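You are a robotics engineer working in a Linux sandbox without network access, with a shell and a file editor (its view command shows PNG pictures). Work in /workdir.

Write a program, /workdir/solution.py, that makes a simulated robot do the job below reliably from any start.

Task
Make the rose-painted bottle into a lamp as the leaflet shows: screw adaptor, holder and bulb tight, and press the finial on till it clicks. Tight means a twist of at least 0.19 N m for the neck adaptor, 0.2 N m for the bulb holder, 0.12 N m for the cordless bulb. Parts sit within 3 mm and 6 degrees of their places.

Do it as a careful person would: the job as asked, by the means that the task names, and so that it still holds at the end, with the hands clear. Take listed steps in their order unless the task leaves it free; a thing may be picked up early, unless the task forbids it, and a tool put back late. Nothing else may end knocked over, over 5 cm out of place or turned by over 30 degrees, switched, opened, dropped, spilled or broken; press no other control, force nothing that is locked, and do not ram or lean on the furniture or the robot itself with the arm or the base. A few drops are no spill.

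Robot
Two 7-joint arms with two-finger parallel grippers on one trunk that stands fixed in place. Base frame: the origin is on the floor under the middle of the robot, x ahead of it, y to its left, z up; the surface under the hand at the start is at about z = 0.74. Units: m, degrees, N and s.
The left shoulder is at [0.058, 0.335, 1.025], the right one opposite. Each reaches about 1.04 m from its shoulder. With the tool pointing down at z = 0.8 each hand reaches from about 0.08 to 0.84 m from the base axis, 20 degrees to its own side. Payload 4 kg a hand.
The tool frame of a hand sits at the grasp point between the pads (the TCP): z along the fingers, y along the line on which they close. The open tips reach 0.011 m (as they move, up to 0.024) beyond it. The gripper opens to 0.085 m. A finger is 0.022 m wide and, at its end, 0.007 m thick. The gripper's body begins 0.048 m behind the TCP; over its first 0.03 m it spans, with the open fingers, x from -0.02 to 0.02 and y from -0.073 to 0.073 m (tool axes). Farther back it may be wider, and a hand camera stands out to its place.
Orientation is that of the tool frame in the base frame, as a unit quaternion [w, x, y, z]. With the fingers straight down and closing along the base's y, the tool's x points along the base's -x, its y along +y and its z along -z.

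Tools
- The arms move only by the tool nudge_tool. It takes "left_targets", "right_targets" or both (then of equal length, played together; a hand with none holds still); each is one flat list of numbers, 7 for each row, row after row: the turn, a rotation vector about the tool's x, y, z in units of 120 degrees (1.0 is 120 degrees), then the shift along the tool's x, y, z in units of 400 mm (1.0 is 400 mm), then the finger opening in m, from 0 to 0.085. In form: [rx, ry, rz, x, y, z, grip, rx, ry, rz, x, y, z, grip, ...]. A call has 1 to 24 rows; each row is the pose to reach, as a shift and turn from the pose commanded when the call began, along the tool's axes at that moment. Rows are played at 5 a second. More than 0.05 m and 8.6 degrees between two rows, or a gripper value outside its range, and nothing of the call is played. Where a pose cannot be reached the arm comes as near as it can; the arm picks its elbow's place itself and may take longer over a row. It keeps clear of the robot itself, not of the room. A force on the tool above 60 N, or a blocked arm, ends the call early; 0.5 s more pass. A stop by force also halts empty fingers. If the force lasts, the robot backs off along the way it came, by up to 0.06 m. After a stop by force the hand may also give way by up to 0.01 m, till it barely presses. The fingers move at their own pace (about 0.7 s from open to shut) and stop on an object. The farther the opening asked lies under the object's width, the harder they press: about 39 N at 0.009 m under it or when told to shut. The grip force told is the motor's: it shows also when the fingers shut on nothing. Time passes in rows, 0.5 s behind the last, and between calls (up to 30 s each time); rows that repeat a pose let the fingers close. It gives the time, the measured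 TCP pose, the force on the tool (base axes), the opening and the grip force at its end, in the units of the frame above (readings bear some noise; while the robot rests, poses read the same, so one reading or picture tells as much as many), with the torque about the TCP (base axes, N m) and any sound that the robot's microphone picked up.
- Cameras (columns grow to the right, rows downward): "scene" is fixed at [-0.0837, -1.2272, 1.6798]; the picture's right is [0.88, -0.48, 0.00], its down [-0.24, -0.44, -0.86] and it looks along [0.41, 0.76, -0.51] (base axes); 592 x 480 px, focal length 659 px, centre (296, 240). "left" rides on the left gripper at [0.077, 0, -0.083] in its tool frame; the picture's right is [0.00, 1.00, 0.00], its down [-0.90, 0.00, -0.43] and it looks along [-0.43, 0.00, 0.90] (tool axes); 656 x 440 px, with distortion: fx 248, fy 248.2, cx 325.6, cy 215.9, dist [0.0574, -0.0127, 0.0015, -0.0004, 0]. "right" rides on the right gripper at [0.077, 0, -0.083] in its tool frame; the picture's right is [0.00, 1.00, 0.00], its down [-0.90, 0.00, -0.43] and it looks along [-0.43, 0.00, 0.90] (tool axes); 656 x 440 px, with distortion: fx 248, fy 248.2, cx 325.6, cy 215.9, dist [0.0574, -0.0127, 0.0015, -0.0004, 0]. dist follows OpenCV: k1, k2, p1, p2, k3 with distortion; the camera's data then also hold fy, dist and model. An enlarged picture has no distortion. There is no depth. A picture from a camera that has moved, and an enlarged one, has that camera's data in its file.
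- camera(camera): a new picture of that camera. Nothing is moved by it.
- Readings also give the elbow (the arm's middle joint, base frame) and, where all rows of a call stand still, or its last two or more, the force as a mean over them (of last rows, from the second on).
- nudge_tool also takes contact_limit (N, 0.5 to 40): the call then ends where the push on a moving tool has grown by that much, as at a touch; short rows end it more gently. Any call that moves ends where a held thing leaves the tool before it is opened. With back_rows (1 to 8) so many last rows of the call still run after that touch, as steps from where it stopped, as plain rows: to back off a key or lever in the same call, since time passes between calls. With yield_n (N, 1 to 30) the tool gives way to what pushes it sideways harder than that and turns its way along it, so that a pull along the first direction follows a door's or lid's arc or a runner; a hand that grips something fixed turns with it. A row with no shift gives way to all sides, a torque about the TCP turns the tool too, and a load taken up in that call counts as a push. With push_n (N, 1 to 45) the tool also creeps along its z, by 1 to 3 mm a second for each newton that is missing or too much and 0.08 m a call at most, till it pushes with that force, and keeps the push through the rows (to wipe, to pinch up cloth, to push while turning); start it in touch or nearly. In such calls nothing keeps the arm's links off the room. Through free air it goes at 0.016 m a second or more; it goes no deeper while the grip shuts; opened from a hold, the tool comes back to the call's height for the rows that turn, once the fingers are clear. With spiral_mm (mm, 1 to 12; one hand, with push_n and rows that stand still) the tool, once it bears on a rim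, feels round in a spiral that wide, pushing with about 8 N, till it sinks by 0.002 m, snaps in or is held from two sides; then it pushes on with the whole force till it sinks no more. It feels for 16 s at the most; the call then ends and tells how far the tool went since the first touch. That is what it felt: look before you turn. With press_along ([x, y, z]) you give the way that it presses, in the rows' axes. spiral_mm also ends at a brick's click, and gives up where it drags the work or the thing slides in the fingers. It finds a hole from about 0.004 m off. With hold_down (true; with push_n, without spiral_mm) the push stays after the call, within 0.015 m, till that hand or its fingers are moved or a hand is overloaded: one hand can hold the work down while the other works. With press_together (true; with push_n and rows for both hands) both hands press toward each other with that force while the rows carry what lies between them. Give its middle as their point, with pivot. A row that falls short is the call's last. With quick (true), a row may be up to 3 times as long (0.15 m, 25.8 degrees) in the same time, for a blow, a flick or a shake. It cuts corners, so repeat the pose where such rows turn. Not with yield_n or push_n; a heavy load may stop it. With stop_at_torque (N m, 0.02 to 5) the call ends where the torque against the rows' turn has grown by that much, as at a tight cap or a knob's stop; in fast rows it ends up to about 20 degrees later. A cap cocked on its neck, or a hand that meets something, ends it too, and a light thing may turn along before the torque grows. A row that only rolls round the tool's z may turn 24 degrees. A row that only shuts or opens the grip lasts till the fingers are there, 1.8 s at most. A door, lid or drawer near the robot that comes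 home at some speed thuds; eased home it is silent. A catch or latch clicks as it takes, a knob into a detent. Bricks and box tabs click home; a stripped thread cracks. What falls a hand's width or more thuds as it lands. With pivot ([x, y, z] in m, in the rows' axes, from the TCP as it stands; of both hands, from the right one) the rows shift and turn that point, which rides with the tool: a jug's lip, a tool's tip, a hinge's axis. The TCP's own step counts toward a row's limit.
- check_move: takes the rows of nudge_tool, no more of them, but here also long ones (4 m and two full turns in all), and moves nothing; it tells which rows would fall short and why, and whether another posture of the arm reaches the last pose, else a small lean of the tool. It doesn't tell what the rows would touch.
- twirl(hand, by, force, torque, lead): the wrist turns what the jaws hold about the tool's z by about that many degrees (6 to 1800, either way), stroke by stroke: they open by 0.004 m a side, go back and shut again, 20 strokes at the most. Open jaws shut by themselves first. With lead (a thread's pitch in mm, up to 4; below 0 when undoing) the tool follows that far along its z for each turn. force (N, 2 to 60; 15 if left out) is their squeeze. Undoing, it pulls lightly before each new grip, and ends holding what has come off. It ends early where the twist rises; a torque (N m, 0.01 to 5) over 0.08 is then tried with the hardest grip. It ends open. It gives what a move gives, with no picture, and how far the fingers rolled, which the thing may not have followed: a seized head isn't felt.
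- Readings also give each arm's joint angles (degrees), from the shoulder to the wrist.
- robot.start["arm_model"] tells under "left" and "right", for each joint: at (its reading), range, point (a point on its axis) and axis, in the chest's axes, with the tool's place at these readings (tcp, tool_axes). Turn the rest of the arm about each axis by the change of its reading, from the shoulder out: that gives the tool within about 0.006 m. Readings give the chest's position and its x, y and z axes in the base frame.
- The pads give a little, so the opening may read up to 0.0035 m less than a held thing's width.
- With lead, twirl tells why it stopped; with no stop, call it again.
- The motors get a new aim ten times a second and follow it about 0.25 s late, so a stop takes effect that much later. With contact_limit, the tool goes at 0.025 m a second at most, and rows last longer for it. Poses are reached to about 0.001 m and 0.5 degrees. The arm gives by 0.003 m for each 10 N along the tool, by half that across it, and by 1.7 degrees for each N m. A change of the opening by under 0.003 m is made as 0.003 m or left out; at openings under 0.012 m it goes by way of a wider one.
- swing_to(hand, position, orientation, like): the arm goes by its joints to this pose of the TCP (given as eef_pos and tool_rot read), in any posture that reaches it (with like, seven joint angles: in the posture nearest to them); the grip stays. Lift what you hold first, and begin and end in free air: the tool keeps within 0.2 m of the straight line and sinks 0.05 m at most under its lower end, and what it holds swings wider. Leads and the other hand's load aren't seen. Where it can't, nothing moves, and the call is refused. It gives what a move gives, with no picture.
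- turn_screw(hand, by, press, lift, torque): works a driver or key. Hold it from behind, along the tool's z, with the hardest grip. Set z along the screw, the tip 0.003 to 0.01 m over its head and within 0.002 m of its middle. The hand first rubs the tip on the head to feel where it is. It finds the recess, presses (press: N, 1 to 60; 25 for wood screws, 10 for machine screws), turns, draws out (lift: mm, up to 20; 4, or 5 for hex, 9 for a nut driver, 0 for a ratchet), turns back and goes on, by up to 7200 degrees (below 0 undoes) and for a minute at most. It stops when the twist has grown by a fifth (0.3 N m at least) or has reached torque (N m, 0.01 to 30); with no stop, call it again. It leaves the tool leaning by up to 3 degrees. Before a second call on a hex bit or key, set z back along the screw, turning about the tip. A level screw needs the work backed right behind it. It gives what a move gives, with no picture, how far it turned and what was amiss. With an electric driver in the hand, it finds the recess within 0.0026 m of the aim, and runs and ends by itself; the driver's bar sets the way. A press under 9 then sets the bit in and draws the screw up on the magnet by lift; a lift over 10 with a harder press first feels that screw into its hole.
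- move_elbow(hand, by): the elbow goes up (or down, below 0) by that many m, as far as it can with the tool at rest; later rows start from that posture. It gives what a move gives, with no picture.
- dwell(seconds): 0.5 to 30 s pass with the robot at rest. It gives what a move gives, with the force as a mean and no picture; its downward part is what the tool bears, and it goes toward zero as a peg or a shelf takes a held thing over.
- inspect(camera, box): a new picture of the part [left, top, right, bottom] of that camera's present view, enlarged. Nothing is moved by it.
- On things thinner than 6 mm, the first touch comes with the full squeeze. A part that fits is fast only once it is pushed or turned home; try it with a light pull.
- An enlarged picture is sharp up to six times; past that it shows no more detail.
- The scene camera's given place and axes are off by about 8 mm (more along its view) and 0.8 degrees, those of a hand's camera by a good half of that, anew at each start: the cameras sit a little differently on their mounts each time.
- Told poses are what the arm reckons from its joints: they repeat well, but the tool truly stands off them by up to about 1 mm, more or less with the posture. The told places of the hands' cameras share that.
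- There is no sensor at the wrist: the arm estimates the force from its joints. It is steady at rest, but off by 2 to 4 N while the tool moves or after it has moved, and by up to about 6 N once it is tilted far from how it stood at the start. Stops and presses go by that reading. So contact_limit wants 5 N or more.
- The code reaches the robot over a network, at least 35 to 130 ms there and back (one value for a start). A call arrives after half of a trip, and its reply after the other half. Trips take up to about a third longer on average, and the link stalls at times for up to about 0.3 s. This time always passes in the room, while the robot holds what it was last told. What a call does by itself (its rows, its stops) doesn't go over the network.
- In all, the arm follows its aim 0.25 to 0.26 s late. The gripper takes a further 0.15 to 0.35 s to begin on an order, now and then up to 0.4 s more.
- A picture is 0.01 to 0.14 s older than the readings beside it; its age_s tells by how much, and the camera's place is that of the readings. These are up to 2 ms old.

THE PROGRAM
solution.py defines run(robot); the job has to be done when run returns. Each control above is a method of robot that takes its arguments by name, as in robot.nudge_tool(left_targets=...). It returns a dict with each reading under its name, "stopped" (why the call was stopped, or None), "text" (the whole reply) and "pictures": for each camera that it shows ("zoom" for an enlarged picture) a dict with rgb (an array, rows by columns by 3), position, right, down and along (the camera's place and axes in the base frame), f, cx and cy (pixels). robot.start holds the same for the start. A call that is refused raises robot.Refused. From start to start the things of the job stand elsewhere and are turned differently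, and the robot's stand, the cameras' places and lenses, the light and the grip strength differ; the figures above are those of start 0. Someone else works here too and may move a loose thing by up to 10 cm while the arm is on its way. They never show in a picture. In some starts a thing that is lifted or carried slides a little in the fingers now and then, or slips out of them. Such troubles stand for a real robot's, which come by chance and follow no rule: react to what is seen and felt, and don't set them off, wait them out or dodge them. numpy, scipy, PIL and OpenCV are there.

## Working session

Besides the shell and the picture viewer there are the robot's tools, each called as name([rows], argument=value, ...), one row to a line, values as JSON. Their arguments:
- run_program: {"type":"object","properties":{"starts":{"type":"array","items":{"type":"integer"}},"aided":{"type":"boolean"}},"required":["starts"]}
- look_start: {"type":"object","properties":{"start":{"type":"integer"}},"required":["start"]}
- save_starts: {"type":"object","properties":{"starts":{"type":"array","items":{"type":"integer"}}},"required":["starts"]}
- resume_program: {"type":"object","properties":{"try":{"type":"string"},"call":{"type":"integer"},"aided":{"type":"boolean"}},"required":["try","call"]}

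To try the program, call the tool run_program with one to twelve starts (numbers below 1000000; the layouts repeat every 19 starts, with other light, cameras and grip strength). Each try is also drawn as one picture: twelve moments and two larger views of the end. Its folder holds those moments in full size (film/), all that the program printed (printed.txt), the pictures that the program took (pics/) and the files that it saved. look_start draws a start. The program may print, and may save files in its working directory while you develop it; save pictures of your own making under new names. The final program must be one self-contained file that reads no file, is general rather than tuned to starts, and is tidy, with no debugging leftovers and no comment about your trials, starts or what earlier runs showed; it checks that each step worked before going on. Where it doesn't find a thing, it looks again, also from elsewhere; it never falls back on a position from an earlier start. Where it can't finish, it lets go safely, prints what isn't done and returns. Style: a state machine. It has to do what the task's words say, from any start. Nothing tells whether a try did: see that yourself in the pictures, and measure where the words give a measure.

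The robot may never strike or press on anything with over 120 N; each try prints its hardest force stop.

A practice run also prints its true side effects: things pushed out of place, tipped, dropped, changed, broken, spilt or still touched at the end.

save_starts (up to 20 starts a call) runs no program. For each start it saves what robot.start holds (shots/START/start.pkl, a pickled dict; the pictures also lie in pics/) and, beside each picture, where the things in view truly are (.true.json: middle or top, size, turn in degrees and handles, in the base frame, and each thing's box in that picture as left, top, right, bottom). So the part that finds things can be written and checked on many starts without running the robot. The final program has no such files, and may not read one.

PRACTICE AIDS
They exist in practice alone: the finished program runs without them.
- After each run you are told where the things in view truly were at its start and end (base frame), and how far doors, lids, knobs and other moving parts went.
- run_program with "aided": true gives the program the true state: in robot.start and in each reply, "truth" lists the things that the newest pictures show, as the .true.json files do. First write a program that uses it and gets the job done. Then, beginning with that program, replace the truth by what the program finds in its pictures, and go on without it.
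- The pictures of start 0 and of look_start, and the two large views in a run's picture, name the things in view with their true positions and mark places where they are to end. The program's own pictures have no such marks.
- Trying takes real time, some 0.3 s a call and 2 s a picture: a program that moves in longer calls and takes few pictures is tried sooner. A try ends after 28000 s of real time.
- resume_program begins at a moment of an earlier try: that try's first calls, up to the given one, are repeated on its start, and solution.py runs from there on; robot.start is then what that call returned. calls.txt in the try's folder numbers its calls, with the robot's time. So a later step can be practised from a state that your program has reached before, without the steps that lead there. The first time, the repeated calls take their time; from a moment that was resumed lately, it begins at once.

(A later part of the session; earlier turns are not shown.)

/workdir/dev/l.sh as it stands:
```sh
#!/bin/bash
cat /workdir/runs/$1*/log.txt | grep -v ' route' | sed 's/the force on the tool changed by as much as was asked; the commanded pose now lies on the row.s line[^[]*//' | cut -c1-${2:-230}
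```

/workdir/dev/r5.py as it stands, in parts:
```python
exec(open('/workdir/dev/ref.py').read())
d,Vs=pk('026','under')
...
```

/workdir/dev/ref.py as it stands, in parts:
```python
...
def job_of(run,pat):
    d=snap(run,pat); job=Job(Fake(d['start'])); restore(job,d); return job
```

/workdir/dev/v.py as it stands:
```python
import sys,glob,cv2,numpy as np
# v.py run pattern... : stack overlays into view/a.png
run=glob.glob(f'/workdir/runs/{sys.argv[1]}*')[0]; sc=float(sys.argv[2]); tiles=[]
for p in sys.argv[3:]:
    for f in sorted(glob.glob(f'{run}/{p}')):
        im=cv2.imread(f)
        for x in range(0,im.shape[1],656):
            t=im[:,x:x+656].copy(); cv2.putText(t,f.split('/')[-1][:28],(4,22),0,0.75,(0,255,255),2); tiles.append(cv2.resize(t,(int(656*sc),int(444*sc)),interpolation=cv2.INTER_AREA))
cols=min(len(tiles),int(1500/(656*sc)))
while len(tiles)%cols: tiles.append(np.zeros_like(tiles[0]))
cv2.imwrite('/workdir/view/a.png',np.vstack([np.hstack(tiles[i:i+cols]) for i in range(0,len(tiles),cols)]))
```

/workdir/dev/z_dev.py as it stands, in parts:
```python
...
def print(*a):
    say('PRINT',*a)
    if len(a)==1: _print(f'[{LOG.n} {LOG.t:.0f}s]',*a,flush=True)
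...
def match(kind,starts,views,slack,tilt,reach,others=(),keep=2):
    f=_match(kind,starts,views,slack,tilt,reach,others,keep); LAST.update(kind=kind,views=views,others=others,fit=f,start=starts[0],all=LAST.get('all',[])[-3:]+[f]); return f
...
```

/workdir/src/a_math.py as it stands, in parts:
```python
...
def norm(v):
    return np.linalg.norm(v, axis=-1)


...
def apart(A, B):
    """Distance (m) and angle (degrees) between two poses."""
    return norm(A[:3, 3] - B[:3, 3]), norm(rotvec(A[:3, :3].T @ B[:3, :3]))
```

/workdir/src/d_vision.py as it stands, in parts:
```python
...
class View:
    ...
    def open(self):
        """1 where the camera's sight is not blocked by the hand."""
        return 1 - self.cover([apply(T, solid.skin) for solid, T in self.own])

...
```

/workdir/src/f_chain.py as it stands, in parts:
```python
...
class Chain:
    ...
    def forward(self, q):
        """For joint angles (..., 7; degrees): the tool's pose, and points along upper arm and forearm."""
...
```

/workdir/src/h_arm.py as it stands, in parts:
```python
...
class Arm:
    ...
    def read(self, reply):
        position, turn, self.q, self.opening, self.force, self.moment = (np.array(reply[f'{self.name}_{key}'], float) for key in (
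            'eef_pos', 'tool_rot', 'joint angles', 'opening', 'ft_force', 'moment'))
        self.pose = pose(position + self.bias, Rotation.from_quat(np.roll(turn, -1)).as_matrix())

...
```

run_program(starts=[1,2,3,4], aided=true)

```text
start 1: the program ran to its end; ended at 1207 s after 623 calls; force stops 0; side effects: none; picture: runs/034_start1/film.png
truly, at the start (base frame, m): lamp foot middle [0.436, -0.058, 0.763], turned 81.0 degrees; lamp bottle middle [0.615, 0.251, 0.824], turned -33.0 degrees; brass dish middle [0.591, -0.343, 0.753], turned -116.0 degrees; wooden bead middle [0.356, 0.17, 0.755], turned -144.0 degrees; wooden bead middle [0.539, -0.268, 0.755], turned 15.0 degrees; wooden bead middle [0.319, -0.043, 0.747], turned 47.0 degrees; shade base middle [0.549, 0.138, 0.758], turned 109.0 degrees; shade panel middle [0.431, -0.365, 0.796], turned -90.0 degrees; shade panel middle [0.467, -0.365, 0.796], turned -90.0 degrees; shade panel middle [0.503, -0.365, 0.796], turned -90.0 degrees; shade panel middle [0.539, -0.365, 0.796], turned -90.0 degrees; shade roof middle [0.422, 0.282, 0.769], turned 36.0 degrees; neck adaptor middle [0.352, -0.268, 0.756], turned -101.0 degrees; bulb holder middle [0.587, -0.118, 0.766], turned 81.0 degrees; cordless bulb middle [0.52, -0.501, 0.753], turned 68.0 degrees; finial middle [0.458, 0.043, 0.759], turned 135.0 degrees
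truly, at the end (base frame, m): lamp foot middle [0.436, -0.059, 0.763], turned 81.0 degrees; lamp bottle middle [0.435, -0.059, 0.836], turned -44.0 degrees; brass dish middle [0.435, -0.059, 0.92], turned -126.0 degrees; wooden bead middle [0.435, -0.059, 0.931], turned -140.0 degrees; wooden bead middle [0.435, -0.059, 0.944], turned 15.0 degrees; shade base middle [0.435, -0.058, 0.972], turned 61.0 degrees; shade panel middle [0.468, -0.076, 1.011], turned -119.0 degrees; shade panel middle [0.453, -0.025, 1.011], turned -29.0 degrees; shade panel middle [0.402, -0.04, 1.011], turned -119.0 degrees; shade panel middle [0.417, -0.089, 1.011], turned -29.0 degrees; shade roof middle [0.436, -0.059, 1.069], turned 62.0 degrees; neck adaptor middle [0.435, -0.059, 0.938], turned 119.0 degrees; bulb holder middle [0.435, -0.059, 0.984], turned 66.0 degrees; cordless bulb middle [0.435, -0.059, 1.015], turned 22.0 degrees; finial middle [0.436, -0.059, 1.094], turned -69.0 degrees; tea towel middle [0.416, -0.581, 0.759], its own corners [[0.417, -0.532, 0.741], [0.495, -0.677, 0.742], [0.459, -0.66, 0.772], [0.311, -0.474, 0.741]], 24% lying open
[119 278s] step 3: the dish is not where it was
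[620 1207s] END index 14 real 3262 wait 3173 pics 136

start 2: the program ran to its end; ended at 1010 s after 555 calls; force stops 0; side effects: lamp bulb on the floor; picture: runs/034_start2/film.png
truly, at the start (base frame, m): lamp foot middle [0.375, 0.054, 0.763], turned 88.0 degrees; lamp bottle middle [0.61, 0.288, 0.824], turned -154.0 degrees; brass dish middle [0.578, -0.082, 0.753], turned 12.0 degrees; wooden bead middle [0.348, 0.242, 0.755], turned 16.0 degrees; wooden bead middle [0.485, -0.003, 0.755], turned 118.0 degrees; wooden bead middle [0.426, 0.419, 0.755], turned 133.0 degrees; shade base middle [0.343, 0.429, 0.758], turned 83.0 degrees; shade panel middle [0.431, -0.215, 0.796], turned -90.0 degrees; shade panel middle [0.467, -0.215, 0.796], turned -90.0 degrees; shade panel middle [0.503, -0.215, 0.796], turned -90.0 degrees; shade panel middle [0.539, -0.215, 0.796], turned -90.0 degrees; shade roof middle [0.445, 0.231, 0.769], turned 103.0 degrees; neck adaptor middle [0.614, -0.17, 0.76], turned 32.0 degrees; bulb holder middle [0.387, -0.207, 0.766], turned -96.0 degrees; cordless bulb middle [0.382, -0.145, 0.762], turned 18.0 degrees; finial middle [0.323, 0.166, 0.75], turned 110.0 degrees
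truly, at the end (base frame, m): lamp foot middle [0.375, 0.054, 0.763], turned 88.0 degrees; lamp bottle middle [0.376, 0.053, 0.836], turned -151.0 degrees; brass dish middle [0.376, 0.054, 0.92], turned 41.0 degrees; wooden bead middle [0.376, 0.054, 0.957], turned -33.0 degrees; wooden bead middle [0.376, 0.054, 0.944], turned 133.0 degrees; wooden bead middle [0.376, 0.054, 0.931], turned 75.0 degrees; shade base middle [0.376, 0.054, 0.972], turned 107.0 degrees; shade panel middle [0.431, -0.215, 0.796], turned -90.0 degrees; shade panel middle [0.467, -0.215, 0.796], turned -90.0 degrees; shade panel middle [0.503, -0.215, 0.796], turned -90.0 degrees; shade panel middle [0.539, -0.215, 0.796], turned -90.0 degrees; shade roof middle [0.445, 0.231, 0.769], turned 103.0 degrees; neck adaptor middle [0.376, 0.053, 0.938], turned -47.0 degrees; bulb holder middle [0.376, 0.053, 0.984], turned -78.0 degrees; cordless bulb middle [0.491, -0.083, 0.013], turned -168.0 degrees; finial middle [0.323, 0.166, 0.75], turned 110.0 degrees
[151 313s] step 4: the black bead is not where it was
[301 493s] step 7: it does not enter
[408 778s] step 9: it is not seen in the hand
[414 782s] step 9: it is not seen in the hand
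[420 787s] step 9: it is not seen in the hand
[426 791s] step 9: it is not seen in the hand
[439 809s] step 9: the bulb is not where it was
[460 850s] step 9: it is not seen in the hand
[513 923s] step 9: the bulb is not where it was
[547 993s] step 9: the bulb is not where it was
[554 1010s] END index 8 real 2286 wait 2194 pics 139

start 3: the program ran to its end; ended at 1367 s after 784 calls; force stops 0; side effects: none; picture: runs/034_start3/film.png
truly, at the start (base frame, m): lamp foot middle [0.485, 0.045, 0.763], turned -90.0 degrees; lamp bottle middle [0.6, 0.084, 0.824], turned -68.0 degrees; brass dish middle [0.552, -0.101, 0.753], turned 144.0 degrees; wooden bead middle [0.316, 0.098, 0.747], turned 80.0 degrees; wooden bead middle [0.363, -0.004, 0.755], turned -31.0 degrees; wooden bead middle [0.402, 0.104, 0.755], turned 178.0 degrees; shade base middle [0.54, 0.197, 0.758], turned -78.0 degrees; shade panel middle [0.431, -0.265, 0.796], turned -90.0 degrees; shade panel middle [0.467, -0.265, 0.796], turned -90.0 degrees; shade panel middle [0.503, -0.265, 0.796], turned -90.0 degrees; shade panel middle [0.539, -0.265, 0.796], turned -90.0 degrees; shade roof middle [0.515, 0.35, 0.769], turned -90.0 degrees; neck adaptor middle [0.346, -0.227, 0.762], turned -173.0 degrees; bulb holder middle [0.574, -0.025, 0.766], turned 177.0 degrees; cordless bulb middle [0.602, -0.285, 0.762], turned -146.0 degrees; finial middle [0.385, 0.299, 0.759], turned 67.0 degrees
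truly, at the end (base frame, m): lamp foot middle [0.489, 0.047, 0.763], turned -90.0 degrees; lamp bottle middle [0.489, 0.047, 0.836], turned -54.0 degrees; brass dish middle [0.49, 0.047, 0.92], turned 160.0 degrees; wooden bead middle [0.489, 0.048, 0.931], turned 134.0 degrees; shade base middle [0.489, 0.048, 0.972], turned -106.0 degrees; shade panel middle [0.522, 0.038, 1.011], turned -106.0 degrees; shade panel middle [0.455, 0.058, 1.011], turned -106.0 degrees; shade panel middle [0.541, -0.27, 0.801], turned -89.0 degrees; shade roof middle [0.515, 0.352, 0.769], turned -90.0 degrees; bulb holder middle [0.489, 0.047, 0.984], turned 158.0 degrees; cordless bulb middle [0.489, 0.047, 1.014], turned -86.0 degrees; finial middle [0.389, 0.302, 0.759], turned 39.0 degrees; tea towel middle [0.416, -0.481, 0.759], its own corners [[0.417, -0.431, 0.741], [0.495, -0.577, 0.742], [0.46, -0.56, 0.772], [0.311, -0.374, 0.741]], 24% lying open
[532 1056s] step 13: it does not enter
[590 1124s] step 13: it does not enter
[651 1194s] step 13: it does not enter
[714 1265s] step 13: it does not enter
[738 1299s] step 13: the hand meets something
[748 1309s] step 13: the hand meets something
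[757 1322s] step 13: the panel is not where it was
[780 1361s] step 13: the panel is nowhere to be seen
[782 1366s] END index 12 real 3660 wait 3572 pics 141

start 4: the program ran to its end; ended at 1244 s after 665 calls; force stops 0; side effects: none; picture: runs/034_start4/film.png
truly, at the start (base frame, m): lamp foot middle [0.528, 0.041, 0.763], turned -32.0 degrees; lamp bottle middle [0.615, 0.199, 0.824], turned 74.0 degrees; brass dish middle [0.628, -0.279, 0.753], turned -4.0 degrees; wooden bead middle [0.332, 0.247, 0.752], turned -51.0 degrees; wooden bead middle [0.645, -0.012, 0.752], turned 158.0 degrees; wooden bead middle [0.353, 0.304, 0.755], turned 68.0 degrees; shade base middle [0.354, 0.14, 0.758], turned 149.0 degrees; shade panel middle [0.435, -0.265, 0.796], turned -90.0 degrees; shade panel middle [0.471, -0.265, 0.796], turned -90.0 degrees; shade panel middle [0.507, -0.265, 0.796], turned -90.0 degrees; shade panel middle [0.543, -0.265, 0.796], turned -90.0 degrees; shade roof middle [0.519, 0.35, 0.769], turned -90.0 degrees; neck adaptor middle [0.425, -0.167, 0.762], turned 159.0 degrees; bulb holder middle [0.573, -0.132, 0.766], turned 32.0 degrees; cordless bulb middle [0.356, -0.2, 0.762], turned -71.0 degrees; finial middle [0.383, 0.382, 0.759], turned 64.0 degrees
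truly, at the end (base frame, m): lamp foot middle [0.527, 0.041, 0.763], turned -32.0 degrees; lamp bottle middle [0.527, 0.042, 0.836], turned 50.0 degrees; brass dish middle [0.527, 0.042, 0.92], turned 35.0 degrees; wooden bead middle [0.527, 0.042, 0.944], turned 127.0 degrees; wooden bead middle [0.527, 0.042, 0.931], turned 69.0 degrees; shade base middle [0.527, 0.042, 0.972], turned 121.0 degrees; shade panel middle [0.558, 0.061, 1.011], turned -59.0 degrees; shade panel middle [0.508, 0.073, 1.011], turned 30.0 degrees; shade panel middle [0.495, 0.024, 1.011], turned -59.0 degrees; shade roof middle [0.528, 0.042, 1.069], turned -59.0 degrees; neck adaptor middle [0.527, 0.042, 0.938], turned 80.0 degrees; bulb holder middle [0.527, 0.042, 0.984], turned 37.0 degrees; cordless bulb middle [0.527, 0.042, 1.014], turned 128.0 degrees; finial middle [0.528, 0.042, 1.094], turned 84.0 degrees; tea towel middle [0.416, -0.481, 0.759], its own corners [[0.417, -0.431, 0.741], [0.495, -0.577, 0.742], [0.46, -0.56, 0.772], [0.311, -0.374, 0.741]], 24% lying open
[465 981s] step 11: it does not enter
[557 1101s] step 14: the roof is not where it was
[660 1244s] END index 14 real 3244 wait 3152 pics 141
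```

```bash
cd /workdir; dev/l.sh 034_start2 210 | awk '/== pick 8/{f=1} f' | grep -v TRUE | head -75
```

```text
[381 742s] == pick 8 bulb real 1866 wait 1797
[381 742s]  way bulb right cost 0.9 lean 6.78 tilt 60.0 q [  6.  32. -39. 125.  48.  33.  92.] cpu 1.3
[388 757s]  fit bulb 2 score 0.71 327 moved [0.21 0.62 0.51] tilt 72.42 yaw 174.05 spread 0.31 true-fit [-0.55 -1.19 -0.35] tilt 72 yaw 18.0
[388 757s]  way bulb right cost 1.31 lean 2.58 tilt 75.0 q [  4.  35. -36. 117.  28.  40. 113.] cpu 0.7
[393 764s] PRINT grasp 34.3 [-0.8  1.4 -0.4]
[395 766s]  hold bulb score 0.81 132 moved [ 0.77 -0.32 -0.74] turned [-0.11  0.02 -0.57] o 34.3 middle [-8.99  0.24 16.87]
[395 766s] == place 8 bulb real 1898 wait 1826
[400 772s]  fit bulb holder 2 score 0.76 163 moved [ 0.62  1.12 -0.33] tilt 0.62 yaw 3.31 spread 0.53 true-fit [-1.31 -0.17  1.06] tilt 0 yaw -78.0
[402 773s]  hold bulb score 0.4 130 moved [-4.04 -0.08  9.19] turned [-0.03 11.34 -0.4 ] o 34.0 middle [-13.03   0.16  26.06]
[402 773s] == place 8 bulb real 1912 wait 1839
[406 776s]  fit bulb holder 2 score 0.72 162 moved [-0.12  0.12 -0.25] tilt 0.48 yaw 3.03 spread 0.38 true-fit [-1.19 -0.29  1.31] tilt 0 yaw -78.0
[408 778s]  hold bulb score 0.4 130 moved [0. 0. 0.] turned [0. 0. 0.] o 34.0 middle [-13.03   0.16  26.06]
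[408 778s] PRINT step 9: it is not seen in the hand
[408 778s] == recover 8 bulb real 1921 wait 1847
[408 778s] == place 8 bulb real 1921 wait 1847
[412 781s]  fit bulb holder 2 score 0.71 168 moved [-0.2  -0.07  0.33] tilt 0.47 yaw 3.5 spread 0.38 true-fit [-0.99 -0.22  0.98] tilt 0 yaw -78.0
[414 782s]  hold bulb score 0.33 124 moved [ 1.4   0.36 -2.73] turned [ 0.1  -2.38  0.19] o 34.0 middle [-11.64   0.52  23.33]
[414 782s] PRINT step 9: it is not seen in the hand
[414 782s] == recover 8 bulb real 1931 wait 1856
[414 782s] == place 8 bulb real 1931 wait 1856
[418 785s]  fit bulb holder 2 score 0.73 166 moved [-0.    0.04 -0.3 ] tilt 0.42 yaw 3.32 spread 0.39 true-fit [-0.99 -0.26  1.28] tilt 0 yaw -78.0
[420 787s]  hold bulb score 0.33 126 moved [ 1.54  0.42 -2.93] turned [ 0.03 -2.39  0.13] o 34.0 middle [-11.5    0.58  23.13]
[420 787s] PRINT step 9: it is not seen in the hand
[420 787s] == recover 8 bulb real 1941 wait 1866
[420 787s] == place 8 bulb real 1941 wait 1866
[424 790s]  fit bulb holder 2 score 0.72 166 moved [ 0.08 -0.14  0.59] tilt 0.47 yaw 3.73 spread 0.39 true-fit [-1.07 -0.12  0.69] tilt 0 yaw -78.0
[426 791s]  hold bulb score 0.35 129 moved [ 6.2   0.06 -3.24] turned [-0.06 22.35  0.12] o 34.0 middle [-6.83  0.22 22.82]
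[426 791s] PRINT step 9: it is not seen in the hand
[426 791s] == recover 8 bulb real 1950 wait 1874
[426 791s] == set_down 8 bulb real 1950 wait 1874
[429 794s]  hold bulb score 0.48 132 moved [ 0.45  0.59 -0.66] turned [ 0.26 -1.04  0.57] o 34.0 middle [-12.58   0.75  25.4 ]
[433 801s] == pick 8 bulb real 1969 wait 1893
[433 801s]  way bulb right cost 0.2 lean 0.34 tilt 0.0 q [36. 53. -0. 62.  0. 65. 99.] cpu 1.45
[439 809s]  fit bulb 2 score 0.11 257 moved [-5.35 10.06  0.4 ] tilt 27.89 yaw 104.41 spread 0.46 true-fit [11.75 -3.4  -6.37] tilt 72 yaw 22.0
[439 809s] PRINT step 9: the bulb is not where it was
[439 809s] == recover 8 bulb real 1981 wait 1902
[439 809s] == find 8 bulb real 1981 wait 1902
[448 833s]  search bulb 72 score 0.83 (array([571.66,  40.6 , 764.57]), np.float64(71.55488693831134)) cpu 0.46
[448 833s] == recover 8 bulb real 2009 wait 1929
[448 833s] == pick 8 bulb real 2009 wait 1929
[448 833s]  way bulb left cost 0.84 lean 12.0 tilt 60.0 q [  13.   45.  -28.   92. -146.  -38.  -14.] cpu 1.15
[453 842s]  fit bulb 2 score 0.69 320 moved [ 0.37  1.   -1.18] tilt 72.32 yaw 169.47 spread 0.31 true-fit [-0.03  0.41 -1.39] tilt 72 yaw 22.0
[453 842s]  way bulb left cost 0.69 lean 12.32 tilt 60.0 q [  10.   45.  -28.   92. -151.  -37.  -11.] cpu 0.72
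[458 849s] PRINT grasp 34.3 [-1.3  0.9 -0.4]
[460 850s]  hold bulb score 0.24 135 moved [-0.61  0.19 -2.6 ] turned [ -0.1  -18.35  -0.17] o 34.3 middle [-9.48 -0.13 14.72]
[460 850s] PRINT step 9: it is not seen in the hand
[460 850s] == recover 8 bulb real 2034 wait 1951
[460 850s] == place 8 bulb real 2034 wait 1951
[461 854s] REFUSED swing_to it found no way there; nothing moved {'hand': 'left', 'position': [0.353, -0.146, 1.159], 'like': [0.831, 7.309, -45.341, 115.652, -94.237, 24.494, 62.839], 'orientation': [0.486, 0.
[467 864s]  fit bulb holder 2 score 0.79 125 moved [-0.55 -0.6  -0.5 ] tilt 0.63 yaw 2.54 spread 0.41 true-fit [-0.52  0.48  1.19] tilt 0 yaw -78.0
[469 866s]  hold bulb score 0.38 128 moved [-1.16 -0.59 12.62] turned [-0.05 31.79 -0.19] o 33.6 middle [-10.02  -0.92  29.94]
[469 866s] == place 8 bulb real 2061 wait 1977
[473 870s]  fit bulb holder 2 score 0.86 197 moved [0.57 0.14 0.44] tilt 0.54 yaw 2.86 spread 0.34 true-fit [-1.1   0.35  0.75] tilt 0 yaw -78.0
[475 871s]  hold bulb score 0.86 119 moved [  2.76   0.82 -11.26] turned [  0.47 -21.78   0.12] o 33.6 middle [-7.26 -0.1  18.68]
[475 871s] == place 8 bulb real 2072 wait 1988
[480 876s]  fit bulb holder 2 score 0.76 196 moved [-0.15  0.2   0.19] tilt 0.55 yaw 3.93 spread 0.34 true-fit [-0.95  0.14  0.56] tilt 0 yaw -78.0
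[482 877s]  hold bulb score 0.48 122 moved [0.32 0.01 0.3 ] turned [-0.34  2.18 -0.49] o 33.6 middle [-6.94 -0.09 18.97]
[487 882s] nudge_tool left STOP stopped in row 6 (left hand): [] [0.3818, 0.0606, 1.0443] F [3.1, -0.1, 0.0] M [-0.34, 0.32, -0.55] o 0.03
[488 884s] nudge_tool left STOP stopped in row 4 (left hand): [] [0.3819, 0.0604, 1.0443] F [3.2, -0.1, 0.0] M [-0.12, 0.36, -0.48] o 0.03
[489 885s] nudge_tool left STOP stopped in row 5 (left hand): [] [0.382, 0.0604, 1.0444] F [3.1, -0.3, -0.1] M [-0.15, 0.27, -0.41] o 0.03
[489 885s] PRINT entry 11.76 11.0 [ 3.1 -0.3 -0.1]
[490 887s] nudge_tool left STOP stopped in row 4 (left hand): [] [0.3818, 0.0606, 1.0443] F [3.2, -0.3, -0.6] M [-0.19, 0.35, -0.34] o 0.03
[491 888s] nudge_tool left STOP stopped in row 4 (left hand): [] [0.3819, 0.0604, 1.0443] F [3.4, -0.4, -0.5] M [-0.24, 0.39, -0.41] o 0.03
[492 890s] nudge_tool left STOP stopped in row 5 (left hand): [] [0.382, 0.0602, 1.0443] F [3.1, -0.5, -0.5] M [-0.19, 0.17, -0.38] o 0.03
[492 890s] PRINT rest 11.66 8.0 [ 3.1 -0.5 -0.5]
[493 891s] nudge_tool left   ['heard: thud, thud, thud, thud'] [0.3815, 0.061, 1.0443] F [3.4, -0.4, -1.2] M [-0.38, 0.13, -0.33] o 0.05
[494 892s] nudge_tool left   ['heard: thud'] [0.4012, 0.083, 1.071] F [2.2, 0.2, -2.0] M [-0.46, -0.03, -0.27] o 0.05
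[494 892s] == screw 8 bulb real 2125 wait 2040
[505 912s]  fit bottle 2 score 0.79 259 moved [-2.09  0.73 -1.43] tilt 0.19 yaw 4.58 spread 0.43 true-fit [-0.36  0.15  0.98] tilt 0 yaw -152.0
[508 919s] PRINT grasp 56.9 [0.  1.7 2.6]
[513 923s]  fit bulb 2 score 0.07 298 moved [ 1.62  2.2  -3.04] tilt 0.64 yaw -132.79 spread 0.48 true-fit [  112.84  -138.25 -1006.39] tilt 72 yaw -168.0
[513 923s] PRINT step 9: the bulb is not where it was
[513 923s] == recover 8 bulb real 2176 wait 2089
[515 926s] == find 8 bulb real 2181 wait 2095
[515 926s] == find_lamp 8 bulb real 2182 wait 2095
```

```bash
cd /workdir; grep -h REFUSED runs/034*/log.txt | cut -c1-520; ls runs/034_start2/o04[0-6]*; python dev/v.py 034_start2 0.45 'o040*' 'o0414*' 'o043*' 'o044*' 'o045*' 'o046*'
```

```text
[575 1130s] REFUSED swing_to it found no way there; nothing moved {'hand': 'right', 'position': [0.472, -0.143, 1.195], 'like': [-39.671, 54.618, -51.194, 91.375, -60.345, 89.599, 123.103], 'orientation': [0.637, -0.363, -0.484, -0.478]} [[9.7, 38.3, -86.1, 71.7, 3.0, 90.0, 155.6], [-100.3, 26.7, -96.4, 92.5, 26.3, 90.5, 143.6]]
[576 1133s] REFUSED swing_to it found no way there; nothing moved {'hand': 'right', 'position': [0.472, -0.143, 1.195], 'like': [-39.671, 54.618, -51.194, 91.375, -60.345, 89.599, 123.103], 'orientation': [0.637, -0.363, -0.484, -0.478]} [[-15.2, 46.2, -68.7, 81.9, -28.8, 89.6, 139.3], [-100.3, 26.7, -96.4, 92.5, 26.3, 90.5, 143.6]]
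[577 1135s] REFUSED swing_to it found no way there; nothing moved {'hand': 'right', 'position': [0.472, -0.143, 1.195], 'like': [-39.671, 54.618, -51.194, 91.375, -60.345, 89.599, 123.103], 'orientation': [0.637, -0.363, -0.484, -0.478]} [[-27.8, 50.1, -59.9, 87.2, -44.9, 89.5, 131.5], [-100.3, 26.7, -96.4, 92.5, 26.3, 90.5, 143.6]]
[461 854s] REFUSED swing_to it found no way there; nothing moved {'hand': 'left', 'position': [0.353, -0.146, 1.159], 'like': [0.831, 7.309, -45.341, 115.652, -94.237, 24.494, 62.839], 'orientation': [0.486, 0.816, -0.186, 0.252]} [[-100.4, 26.7, -96.2, 92.6, 26.2, 90.4, 123.9], [5.4, 25.7, -37.4, 102.8, -121.8, -8.2, 25.0]]
[316 502s] REFUSED swing_to it found no way there; nothing moved {'hand': 'left', 'position': [0.655, 0.638, 1.34], 'like': [-61.885, 35.846, -73.318, 102.742, -31.066, -73.125, 51.324], 'orientation': [-0.213, 0.544, 0.289, 0.758]} [[29.7, 38.4, -27.7, 54.0, 17.8, 89.8, -3.8], [-73.8, 22.6, -87.2, 104.7, -83.0, -71.8, 76.3]]
[318 507s] REFUSED swing_to it found no way there; nothing moved {'hand': 'left', 'position': [0.75, 0.483, 1.33], 'like': [-50.272, 45.724, -56.063, 100.75, 18.443, -69.927, 25.822], 'orientation': [-0.046, 0.478, 0.028, 0.877]} [[29.7, 38.4, -27.7, 54.0, 17.8, 89.8, -3.8], [-60.3, 33.2, -68.8, 102.8, -32.1, -71.4, 47.8]]
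[303 506s] REFUSED swing_to it found no way there; nothing moved {'hand': 'left', 'position': [0.668, 0.673, 1.241], 'like': [-51.255, 40.517, -60.184, 101.745, -36.911, -80.17, 52.301], 'orientation': [-0.282, 0.576, 0.328, 0.693]} [[23.0, 48.9, -51.2, 42.0, -143.4, -99.8, 97.8], [-74.0, 31.6, -74.2, 97.0, -97.0, -82.2, 77.4]]
[305 510s] REFUSED swing_to it found no way there; nothing moved {'hand': 'left', 'position': [0.783, 0.398, 1.165], 'like': [-41.117, 52.166, -40.956, 104.449, 31.825, -68.583, 19.063], 'orientation': [0.025, 0.569, -0.082, 0.818]} [[23.0, 48.9, -51.2, 42.0, -143.4, -99.8, 97.8], [-48.7, 38.2, -55.1, 101.4, -38.8, -78.0, 49.5]]
[305 510s] REFUSED swing_to it found no way there; nothing moved {'hand': 'left', 'position': [0.757, 0.564, 1.24], 'like': [-44.909, 45.183, -48.028, 102.925, -3.487, -73.292, 34.281], 'orientation': [-0.156, 0.556, 0.133, 0.805]} [[23.0, 48.9, -51.2, 42.0, -143.4, -99.8, 97.8], [-48.7, 38.2, -55.1, 101.4, -38.8, -78.0, 49.5]]
[351 706s] REFUSED swing_to it found no way there; nothing moved {'hand': 'left', 'position': [0.529, -0.059, 1.076], 'like': [-17.364, 29.21, -62.591, 109.844, 65.535, 1.213, 37.44], 'orientation': [0.067, -0.363, 0.793, -0.484]} [[-101.5, 23.4, -93.6, 92.8, -156.6, -88.8, -132.9], [21.3, 29.5, -27.7, 106.4, 109.4, -27.0, 63.7]]
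[609 1170s] REFUSED swing_to it found no way there; nothing moved {'hand': 'left', 'position': [0.789, 0.314, 1.035], 'like': [-42.844, 48.572, -47.724, 93.35, -98.343, 16.242, 40.968], 'orientation': [0.527, 0.655, 0.492, 0.227]} [[-101.2, 23.5, -93.3, 92.7, 23.4, 88.8, -52.8], [-52.9, 38.9, -62.3, 124.7, -130.7, -47.0, -17.0]]
runs/034_start2/o0400_bulb_holder.jpg
runs/034_start2/o0402_hold_bulb.jpg
runs/034_start2/o0406_bulb_holder.jpg
runs/034_start2/o0408_hold_bulb.jpg
runs/034_start2/o0412_bulb_holder.jpg
runs/034_start2/o0414_hold_bulb.jpg
runs/034_start2/o0418_bulb_holder.jpg
runs/034_start2/o0420_hold_bulb.jpg
runs/034_start2/o0424_bulb_holder.jpg
runs/034_start2/o0426_hold_bulb.jpg
runs/034_start2/o0429_hold_bulb.jpg
runs/034_start2/o0439_bulb.jpg
runs/034_start2/o0448_search_bulb_72.jpg
runs/034_start2/o0453_bulb.jpg
runs/034_start2/o0460_hold_bulb.jpg
runs/034_start2/o0467_bulb_holder.jpg
runs/034_start2/o0469_hold_bulb.jpg
```

View /workdir/view/a.png

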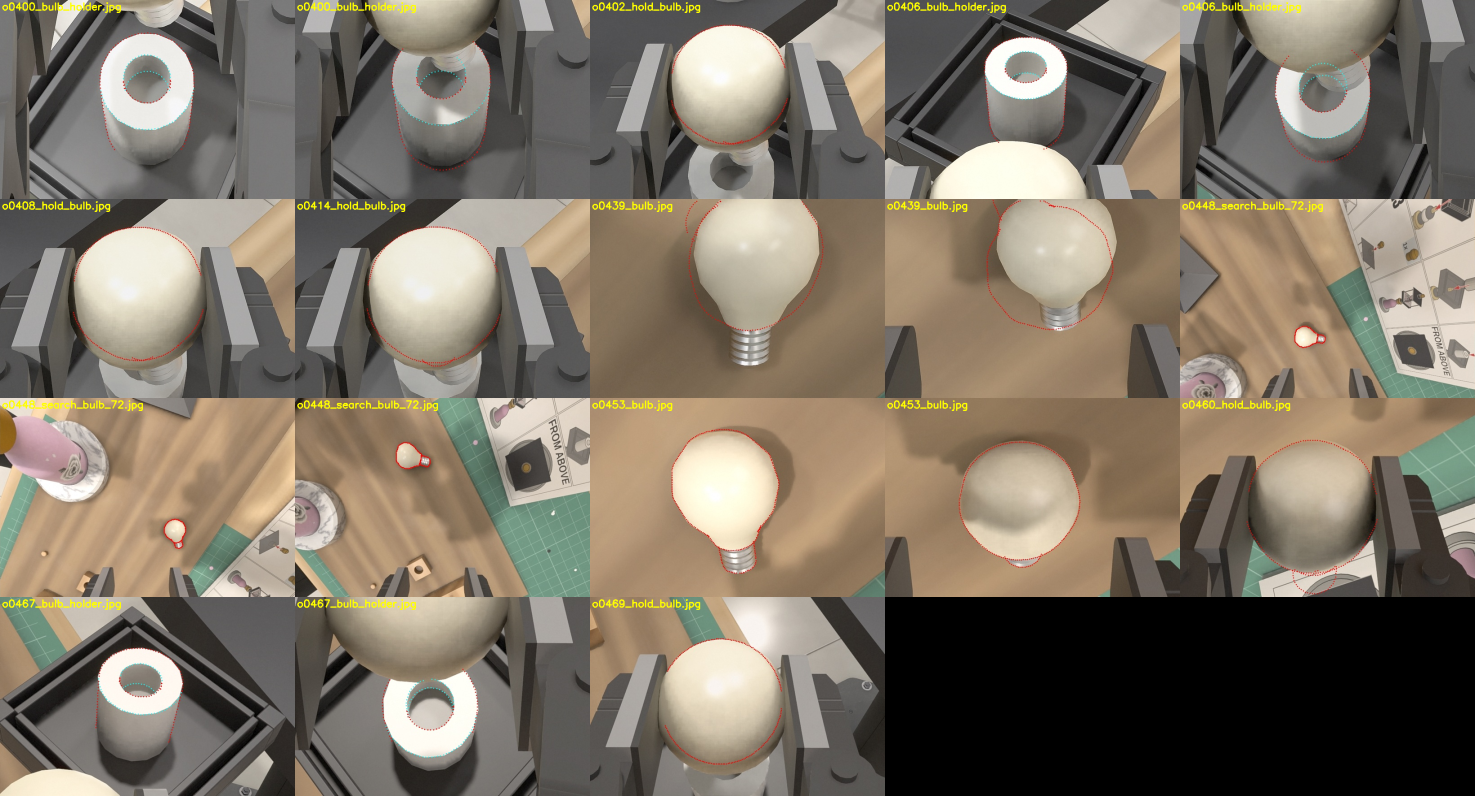

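```bash
cd /workdir; cat > dev/holds.py <<'E'
import sys,glob,re,numpy as np
for f in sorted(sum((glob.glob(f'/workdir/runs/{r}*/log.txt') for r in sys.argv[1:]),[])):
    n=0
    for l in open(f):
        m=re.match(r'\[(\d+) .*\]  hold (.*) score (\S+) (\d+) moved \[(.*?)\] turned \[(.*?)\] o (\S+)',l)
        if 'DROPPED' in l or 'heard' in l and 'snap' not in l: print(f.split('/')[-2],l[:90].strip())
        if m:
            n+=1; d=np.array(m[5].split(),float); t=np.array(m[6].split(),float)
            if float(m[3])<0.62 or np.linalg.norm(d)>1.5 or np.linalg.norm(t)>2.5: print(f.split('/')[-2],m[1],m[2],m[3],d,t,m[7])
E
python dev/holds.py 034; dev/l.sh 034_start3 200 | awk '/== pick 12/{f=1} f' | grep -v TRUE | grep -v nudge_tool | head -36
```

```text
034_start1 205 white bead 0.59 [ 0.07  0.01 -0.1 ] [-0.03 -0.03  0.04] 27.9
034_start1 293 bulb holder 0.6 [-0.72  0.22  0.43] [ 0.16 -0.95  0.1 ] 30.0
034_start1 352 bulb 0.49 [ 1.11 -0.17 -0.05] [-0.06  1.49 -0.15] 34.4
034_start2 134 dish 0.89 [-1.79 -0.02  0.25] [0.34 0.01 0.06] 38.9
034_start2 179 black bead 0.52 [ 0.06 -0.05 -0.13] [ 0.43 -0.29 -0.01] 28.8
034_start2 211 white bead 0.84 [ 0.16 -0.01 -4.22] [0.11 0.21 0.  ] 26.4
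034_start2 250 black bead 0.59 [-0.22 -0.3  -0.9 ] [-0.09 -1.02  0.02] 26.8
034_start2 256 black bead 0.53 [-1.43 -0.1  -1.52] [ 0.3  -2.82  0.05] 26.8
034_start2 287 shade base 0.65 [-0.07 -0.17  3.92] [-0.29 -8.84 -0.43] 9.6
034_start2 402 bulb 0.4 [-4.04 -0.08  9.19] [-0.03 11.34 -0.4 ] 34.0
034_start2 408 bulb 0.4 [0. 0. 0.] [0. 0. 0.] 34.0
034_start2 414 bulb 0.33 [ 1.4   0.36 -2.73] [ 0.1  -2.38  0.19] 34.0
034_start2 420 bulb 0.33 [ 1.54  0.42 -2.93] [ 0.03 -2.39  0.13] 34.0
034_start2 426 bulb 0.35 [ 6.2   0.06 -3.24] [-0.06 22.35  0.12] 34.0
034_start2 429 bulb 0.48 [ 0.45  0.59 -0.66] [ 0.26 -1.04  0.57] 34.0
034_start2 460 bulb 0.24 [-0.61  0.19 -2.6 ] [ -0.1  -18.35  -0.17] 34.3
034_start2 469 bulb 0.38 [-1.16 -0.59 12.62] [-0.05 31.79 -0.19] 33.6
034_start2 475 bulb 0.86 [  2.76   0.82 -11.26] [  0.47 -21.78   0.12] 33.6
034_start2 482 bulb 0.48 [0.32 0.01 0.3 ] [-0.34  2.18 -0.49] 33.6
034_start2 [493 891s] nudge_tool left   ['heard: thud, thud, thud, thud'] [0.3815, 0.061, 1.0443] F [
034_start2 [494 892s] nudge_tool left   ['heard: thud'] [0.4012, 0.083, 1.071] F [2.2, 0.2, -2.0] M [
034_start3 197 white bead 0.6 [-0.16 -0.39 -0.04] [ 0.13 -1.33 -0.03] 26.7
034_start3 262 shade base 0.81 [-0.48  0.18  1.47] [-0.2  -0.24 -0.12] 9.6
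034_start3 295 bulb holder 0.88 [-1.45  0.13  0.37] [ 0.   -0.27 -0.14] 30.1
034_start3 361 bulb 0.48 [-0.08  0.1   0.24] [ 0.22 -0.43  0.16] 34.4
034_start4 187 white bead 0.72 [1.95 0.75 0.04] [-0.39  1.04 -0.64] 27.2
034_start4 282 bulb holder 0.67 [-1.48 -0.3   1.68] [ 0.15 -1.09  0.08] 29.9
034_start4 289 bulb holder 0.47 [0.02 0.05 0.04] [-0.14  0.12  0.03] 29.9
034_start4 350 bulb 0.46 [ 0.2  -0.24  0.45] [-0.06  0.79 -0.01] 34.3
[505 1023s] == pick 12 panel real 2609 wait 2534
[505 1023s]  way panel right cost 0.22 lean 0.0 tilt 0.0 q [ -13.   37.  -32.   92.   23.   57. -117.] cpu 0.13
[511 1031s]  fit panel 2 score 0.86 266 moved [0.54 2.49 1.68] tilt 0.0 yaw -0.05 spread 0.45 true-fit [ 0.57 -1.82 -1.69] tilt 0 yaw -90.0
[511 1031s]  way panel right cost 0.04 lean 0.0 tilt 0.0 q [ -12.   37.  -32.   92.   23.   57. -117.] cpu 0.12
[516 1038s] PRINT grasp 2.8 [1.1 0.9 1.4]
[518 1039s]  hold panel score 0.91 114 moved [ 1.02 -0.04  0.12] turned [ 0.07 -0.39  0.05] o 2.8 middle [ 0.92 -0.05 46.77]
[518 1039s] == place 12 panel real 2633 wait 2557
[522 1044s]  fit shade base 2 score 0.67 88 moved [-1.38  0.51 -0.89] tilt 1.35 yaw -14.78 spread 0.79 true-fit [ 1.64 -1.92  2.2 ] tilt 0 yaw -105.0
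[524 1046s]  hold panel score 0.9 116 moved [ 0.89 -0.01 -0.03] turned [ 0.02  0.9  -0.01] o 2.8 middle [ 1.8  -0.06 46.74]
[531 1055s] PRINT entry 17.56 14.1 [ 2.4 -0.1  2.3]
[532 1056s] PRINT step 13: it does not enter
[532 1056s] == recover 12 panel real 2685 wait 2609
[533 1056s] == place 12 panel real 2688 wait 2611
[537 1059s]  fit shade base 2 score 0.68 109 moved [0.09 0.11 1.43] tilt 1.25 yaw -15.36 spread 0.52 true-fit [ 1.55 -2.03  0.76] tilt 0 yaw -105.0
[539 1061s]  hold panel score 0.88 116 moved [-0.03  0.01 -0.61] turned [ 0.   -1.01 -0.03] o 2.8 middle [ 1.77 -0.05 46.14]
[546 1070s] PRINT entry 17.23 14.1 [2.  0.  1.8]
[554 1080s] PRINT entry 16.97 14.1 [0.9 0.  2.1]
[560 1088s] PRINT entry 17.21 14.1 [ 1.6 -0.4  1.6]
[568 1097s] PRINT entry 17.11 14.1 [ 1.3 -1.1  2.6]
[575 1105s] PRINT entry 17.02 14.1 [ 0.  -0.4  1.9]
[581 1113s] PRINT entry 17.32 14.1 [0.9 0.6 1.1]
[589 1123s] PRINT entry 17.2 14.1 [0.6 0.1 0.5]
[590 1124s] PRINT step 13: it does not enter
[590 1124s] == recover 12 panel real 2939 wait 2861
[591 1124s] == place 12 panel real 2942 wait 2864
[595 1127s]  fit shade base 2 score 0.74 117 moved [-0.07  0.29  0.6 ] tilt 1.24 yaw -15.77 spread 0.47 true-fit [ 1.62 -1.32  0.17] tilt 0 yaw -106.0
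[597 1130s]  hold panel score 0.93 117 moved [ 0.28  0.04 -0.38] turned [-0.03 -0.13 -0.06] o 2.8 middle [ 2.05 -0.01 45.75]
[604 1139s] PRINT entry 16.75 14.1 [1.1 0.4 0.4]
[610 1147s] PRINT entry 16.62 14.1 [ 1.4 -0.4  0.5]
[618 1156s] PRINT entry 16.58 14.1 [1.  0.7 2.5]
[626 1165s] PRINT entry 16.72 14.1 [0.7 1.1 1. ]
[634 1174s] PRINT entry 16.77 14.1 [1.1 1.3 1. ]
[642 1184s] PRINT entry 16.73 14.1 [0.5 0.4 1.8]
[650 1193s] PRINT entry 16.64 14.1 [ 1.3  0.9 -0.3]
[651 1194s] PRINT step 13: it does not enter
[651 1194s] == recover 12 panel real 3182 wait 3103
```

```bash
cd /workdir; python dev/v.py 034_start3 0.45 'o051*' 'o052*' 'o053*' 'o054*' 'o059*' 'o073*'
```

```text
(no output)
```

View /workdir/view/a.png

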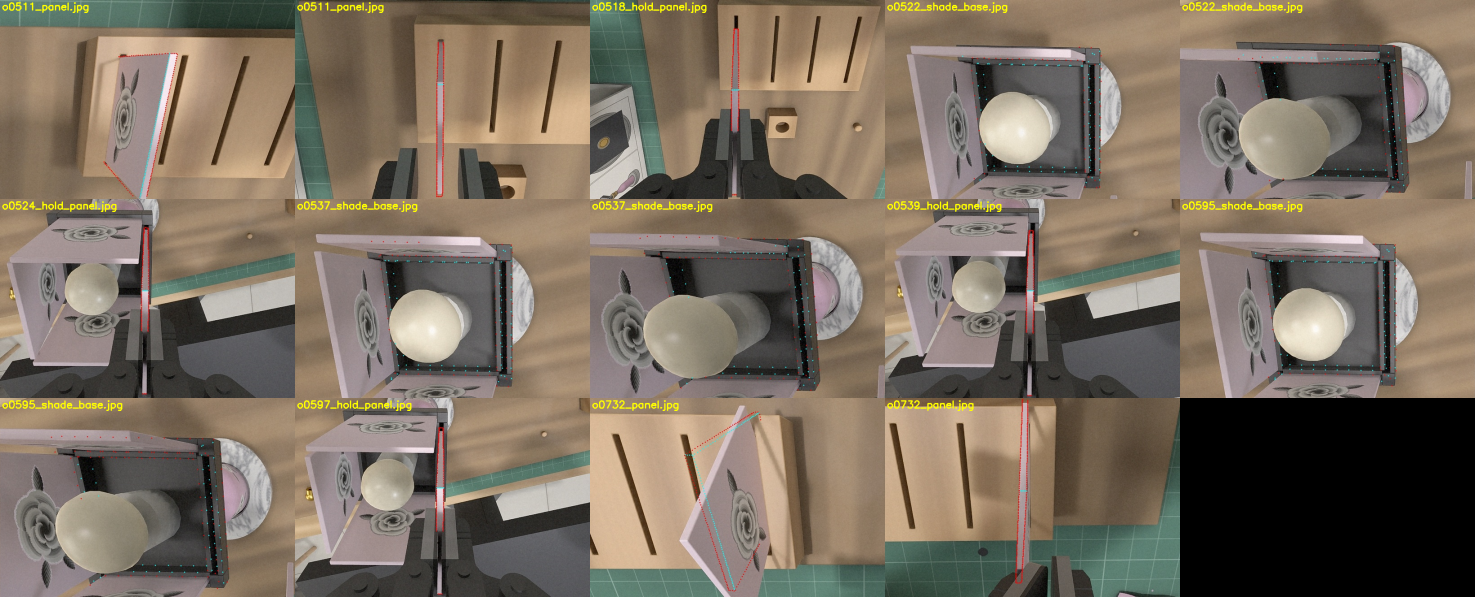

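```bash
cd /workdir; cat > /tmp/t.py <<'E'
exec(open('/workdir/dev/ref.py').read())
import re,ast
np.set_printoptions(precision=2)
for f in sorted(glob.glob('runs/034*/log.txt')):
    job=job_of(f.split('/')[1],'s*_pick.snap')
    for l in open(f):
        if 'REFUSED' in l:
            kw=ast.literal_eval(l[l.index('{'):l.index('}')+1]); qs=ast.literal_eval(l[l.index('}')+1:].strip())
            k=kw['hand']=='left'; arm=job.arms[k]; q0=np.array(qs[k]); q1=np.array(kw['like'])
            T,L=arm.chain.forward(np.linspace(q0,q1,11)); line=T[:,:3,3]
            dev=norm(line-np.linspace(line[0],line[-1],11)).max(); sink=line[[0,-1],2].min()-line[:,2].min()
            print(f.split('/')[1],l[:5],kw['hand'],'dev %.2f sink %.3f'%(dev,sink),'z0',T[0,:3,2],'z1',T[-1,:3,2],'x1',T[-1,:3,0],'p0',line[0],'p1',line[-1],'turn %.0f'%apart(T[0],T[-1])[1],'q6',q0[5],q1[5])
E
python /tmp/t.py; grep -B3 -A3 REFUSED runs/034_start4/log.txt | cut -c1-110 | head -40; sed -n '574,580p' runs/034_start1/calls.txt
```

```text
034_start1 [575  right dev 0.05 sink 0.012 z0 [-0.57  0.22 -0.79] z1 [-0.27  0.93  0.27] x1 [ 0.08 -0.26  0.96] p0 [0.16 0.07 1.18] p1 [ 0.47 -0.14  1.2 ] turn 126 q6 90.0 89.599
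034_start1 [576  right dev 0.02 sink 0.000 z0 [-0.79  0.52 -0.31] z1 [-0.27  0.93  0.27] x1 [ 0.08 -0.26  0.96] p0 [ 0.28 -0.    1.18] p1 [ 0.47 -0.14  1.2 ] turn 65 q6 89.6 89.599
034_start1 [577  right dev 0.01 sink 0.000 z0 [-0.63  0.78 -0.  ] z1 [-0.27  0.93  0.27] x1 [ 0.08 -0.26  0.96] p0 [ 0.37 -0.05  1.19] p1 [ 0.47 -0.14  1.2 ] turn 33 q6 89.5 89.599
034_start2 [461  left dev 0.04 sink 0.000 z0 [ 0.57 -0.54 -0.62] z1 [ 0.23 -0.89 -0.4 ] x1 [ 0.8  -0.06  0.59] p0 [ 0.58 -0.05  1.05] p1 [ 0.35 -0.15  1.16] turn 84 q6 -8.2 24.494
034_start3 [316  left dev 0.02 sink 0.000 z0 [ 0.52  0.78 -0.34] z1 [0.7  0.67 0.24] x1 [-0.32 -0.01  0.95] p0 [0.54 0.62 1.23] p1 [0.65 0.64 1.34] turn 37 q6 -71.8 -73.125
034_start3 [318  left dev 0.03 sink 0.000 z0 [0.7  0.67 0.24] z1 [0.84 0.09 0.54] x1 [-0.54 -0.05  0.84] p0 [0.65 0.64 1.34] p1 [0.75 0.48 1.33] turn 39 q6 -71.4 -69.927
034_start4 [303  left dev 0.05 sink 0.000 z0 [ 0.06  0.77 -0.63] z1 [0.61 0.78 0.12] x1 [-0.18 -0.01  0.98] p0 [0.43 0.74 1.12] p1 [0.67 0.67 1.24] turn 55 q6 -82.2 -80.17
034_start4 [305  left dev 0.06 sink 0.000 z0 [0.61 0.78 0.12] z1 [ 0.93 -0.16  0.34] x1 [-0.35 -0.05  0.93] p0 [0.67 0.67 1.24] p1 [0.78 0.4  1.16] turn 62 q6 -78.0 -68.583
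034_start4 [305  left dev 0.01 sink 0.000 z0 [0.61 0.78 0.12] z1 [0.85 0.39 0.35] x1 [-0.33 -0.1   0.94] p0 [0.67 0.67 1.24] p1 [0.76 0.56 1.24] turn 30 q6 -78.0 -73.292
034_start4 [351  left dev 0.03 sink 0.000 z0 [-0.03 -0.8  -0.6 ] z1 [ 0.46 -0.72 -0.52] x1 [-0.73 -0.64  0.25] p0 [ 0.36 -0.19  1.  ] p1 [ 0.53 -0.06  1.08] turn 84 q6 -27.0 1.213
034_start4 [609  left dev 0.07 sink 0.000 z0 [-0. -0. -1.] z1 [ 0.82 -0.47 -0.34] x1 [ 0.41  0.88 -0.22] p0 [0.38 0.38 0.84] p1 [0.79 0.31 1.03] turn 103 q6 -47.0 16.242
[297 496s] PRINT rest 5.77 6.0 [-1.6  0.   4.3]
[299 499s] == screw 7 bulb holder real 1051 wait 986
[302 502s]  route left 3 cpu 0.09
[303 506s] REFUSED swing_to it found no way there; nothing moved {'hand': 'left', 'position': [0.668, 0.673, 1
[305 510s] REFUSED swing_to it found no way there; nothing moved {'hand': 'left', 'position': [0.783, 0.398, 1
[305 510s] REFUSED swing_to it found no way there; nothing moved {'hand': 'left', 'position': [0.757, 0.564, 1
[312 522s]  fit bottle 2 score 0.84 366 moved [-0.81  1.3  -0.13] tilt 0.18 yaw -27.87 spread 0.35 true-fit [1
[316 529s] PRINT grasp 57.6 [ 1.6 -0.9 -1.3]
[316 529s]  route right 3 cpu 0.04
--
[350 703s]  hold bulb score 0.46 135 moved [ 0.2  -0.24  0.45] turned [-0.06  0.79 -0.01] o 34.3 middle [-7.24
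[350 703s] == place 8 bulb real 1934 wait 1862
[350 703s]  route left 3 cpu 0.08
[351 706s] REFUSED swing_to it found no way there; nothing moved {'hand': 'left', 'position': [0.529, -0.059, 
[357 715s]  fit bulb holder 2 score 0.91 136 moved [-2.02  1.41 -0.59] tilt 0.12 yaw -26.78 spread 0.36 true-f
[359 716s]  hold bulb score 0.83 149 moved [0.1  0.01 0.25] turned [-0.18  1.61  0.01] o 34.3 middle [-7.13  0
[361 719s] PRINT entry 9.36 11.0 [1.3 1.5 4.5]
--
[609 1170s]  hold finial score 0.91 120 moved [ 0.08  0.21 -0.55] turned [0.05 0.56 0.03] o 19.6 middle [-3.33
[609 1170s] == place 14 finial real 3081 wait 2992
[609 1170s]  route left 3 cpu 0.06
[609 1170s] REFUSED swing_to it found no way there; nothing moved {'hand': 'left', 'position': [0.789, 0.314, 
[616 1184s]  fit roof 2 score 0.72 177 moved [1.36 0.77 0.23] tilt 0.37 yaw 30.47 spread 0.52 true-fit [1.38 0
[618 1186s]  hold finial score 0.88 121 moved [ 0.09  0.02 -0.11] turned [-0.02  0.01  0.36] o 19.6 middle [-3
[623 1191s] PRINT entry 4.22 8.0 [0.9 2.7 1. ]
574 1126.0 s inspect
575 1130.5 s swing_to
576 1133.0 s swing_to
577 1134.8 s swing_to
578 1136.6 s nudge_tool
579 1137.7 s swing_to
580 1137.9 s inspect
```

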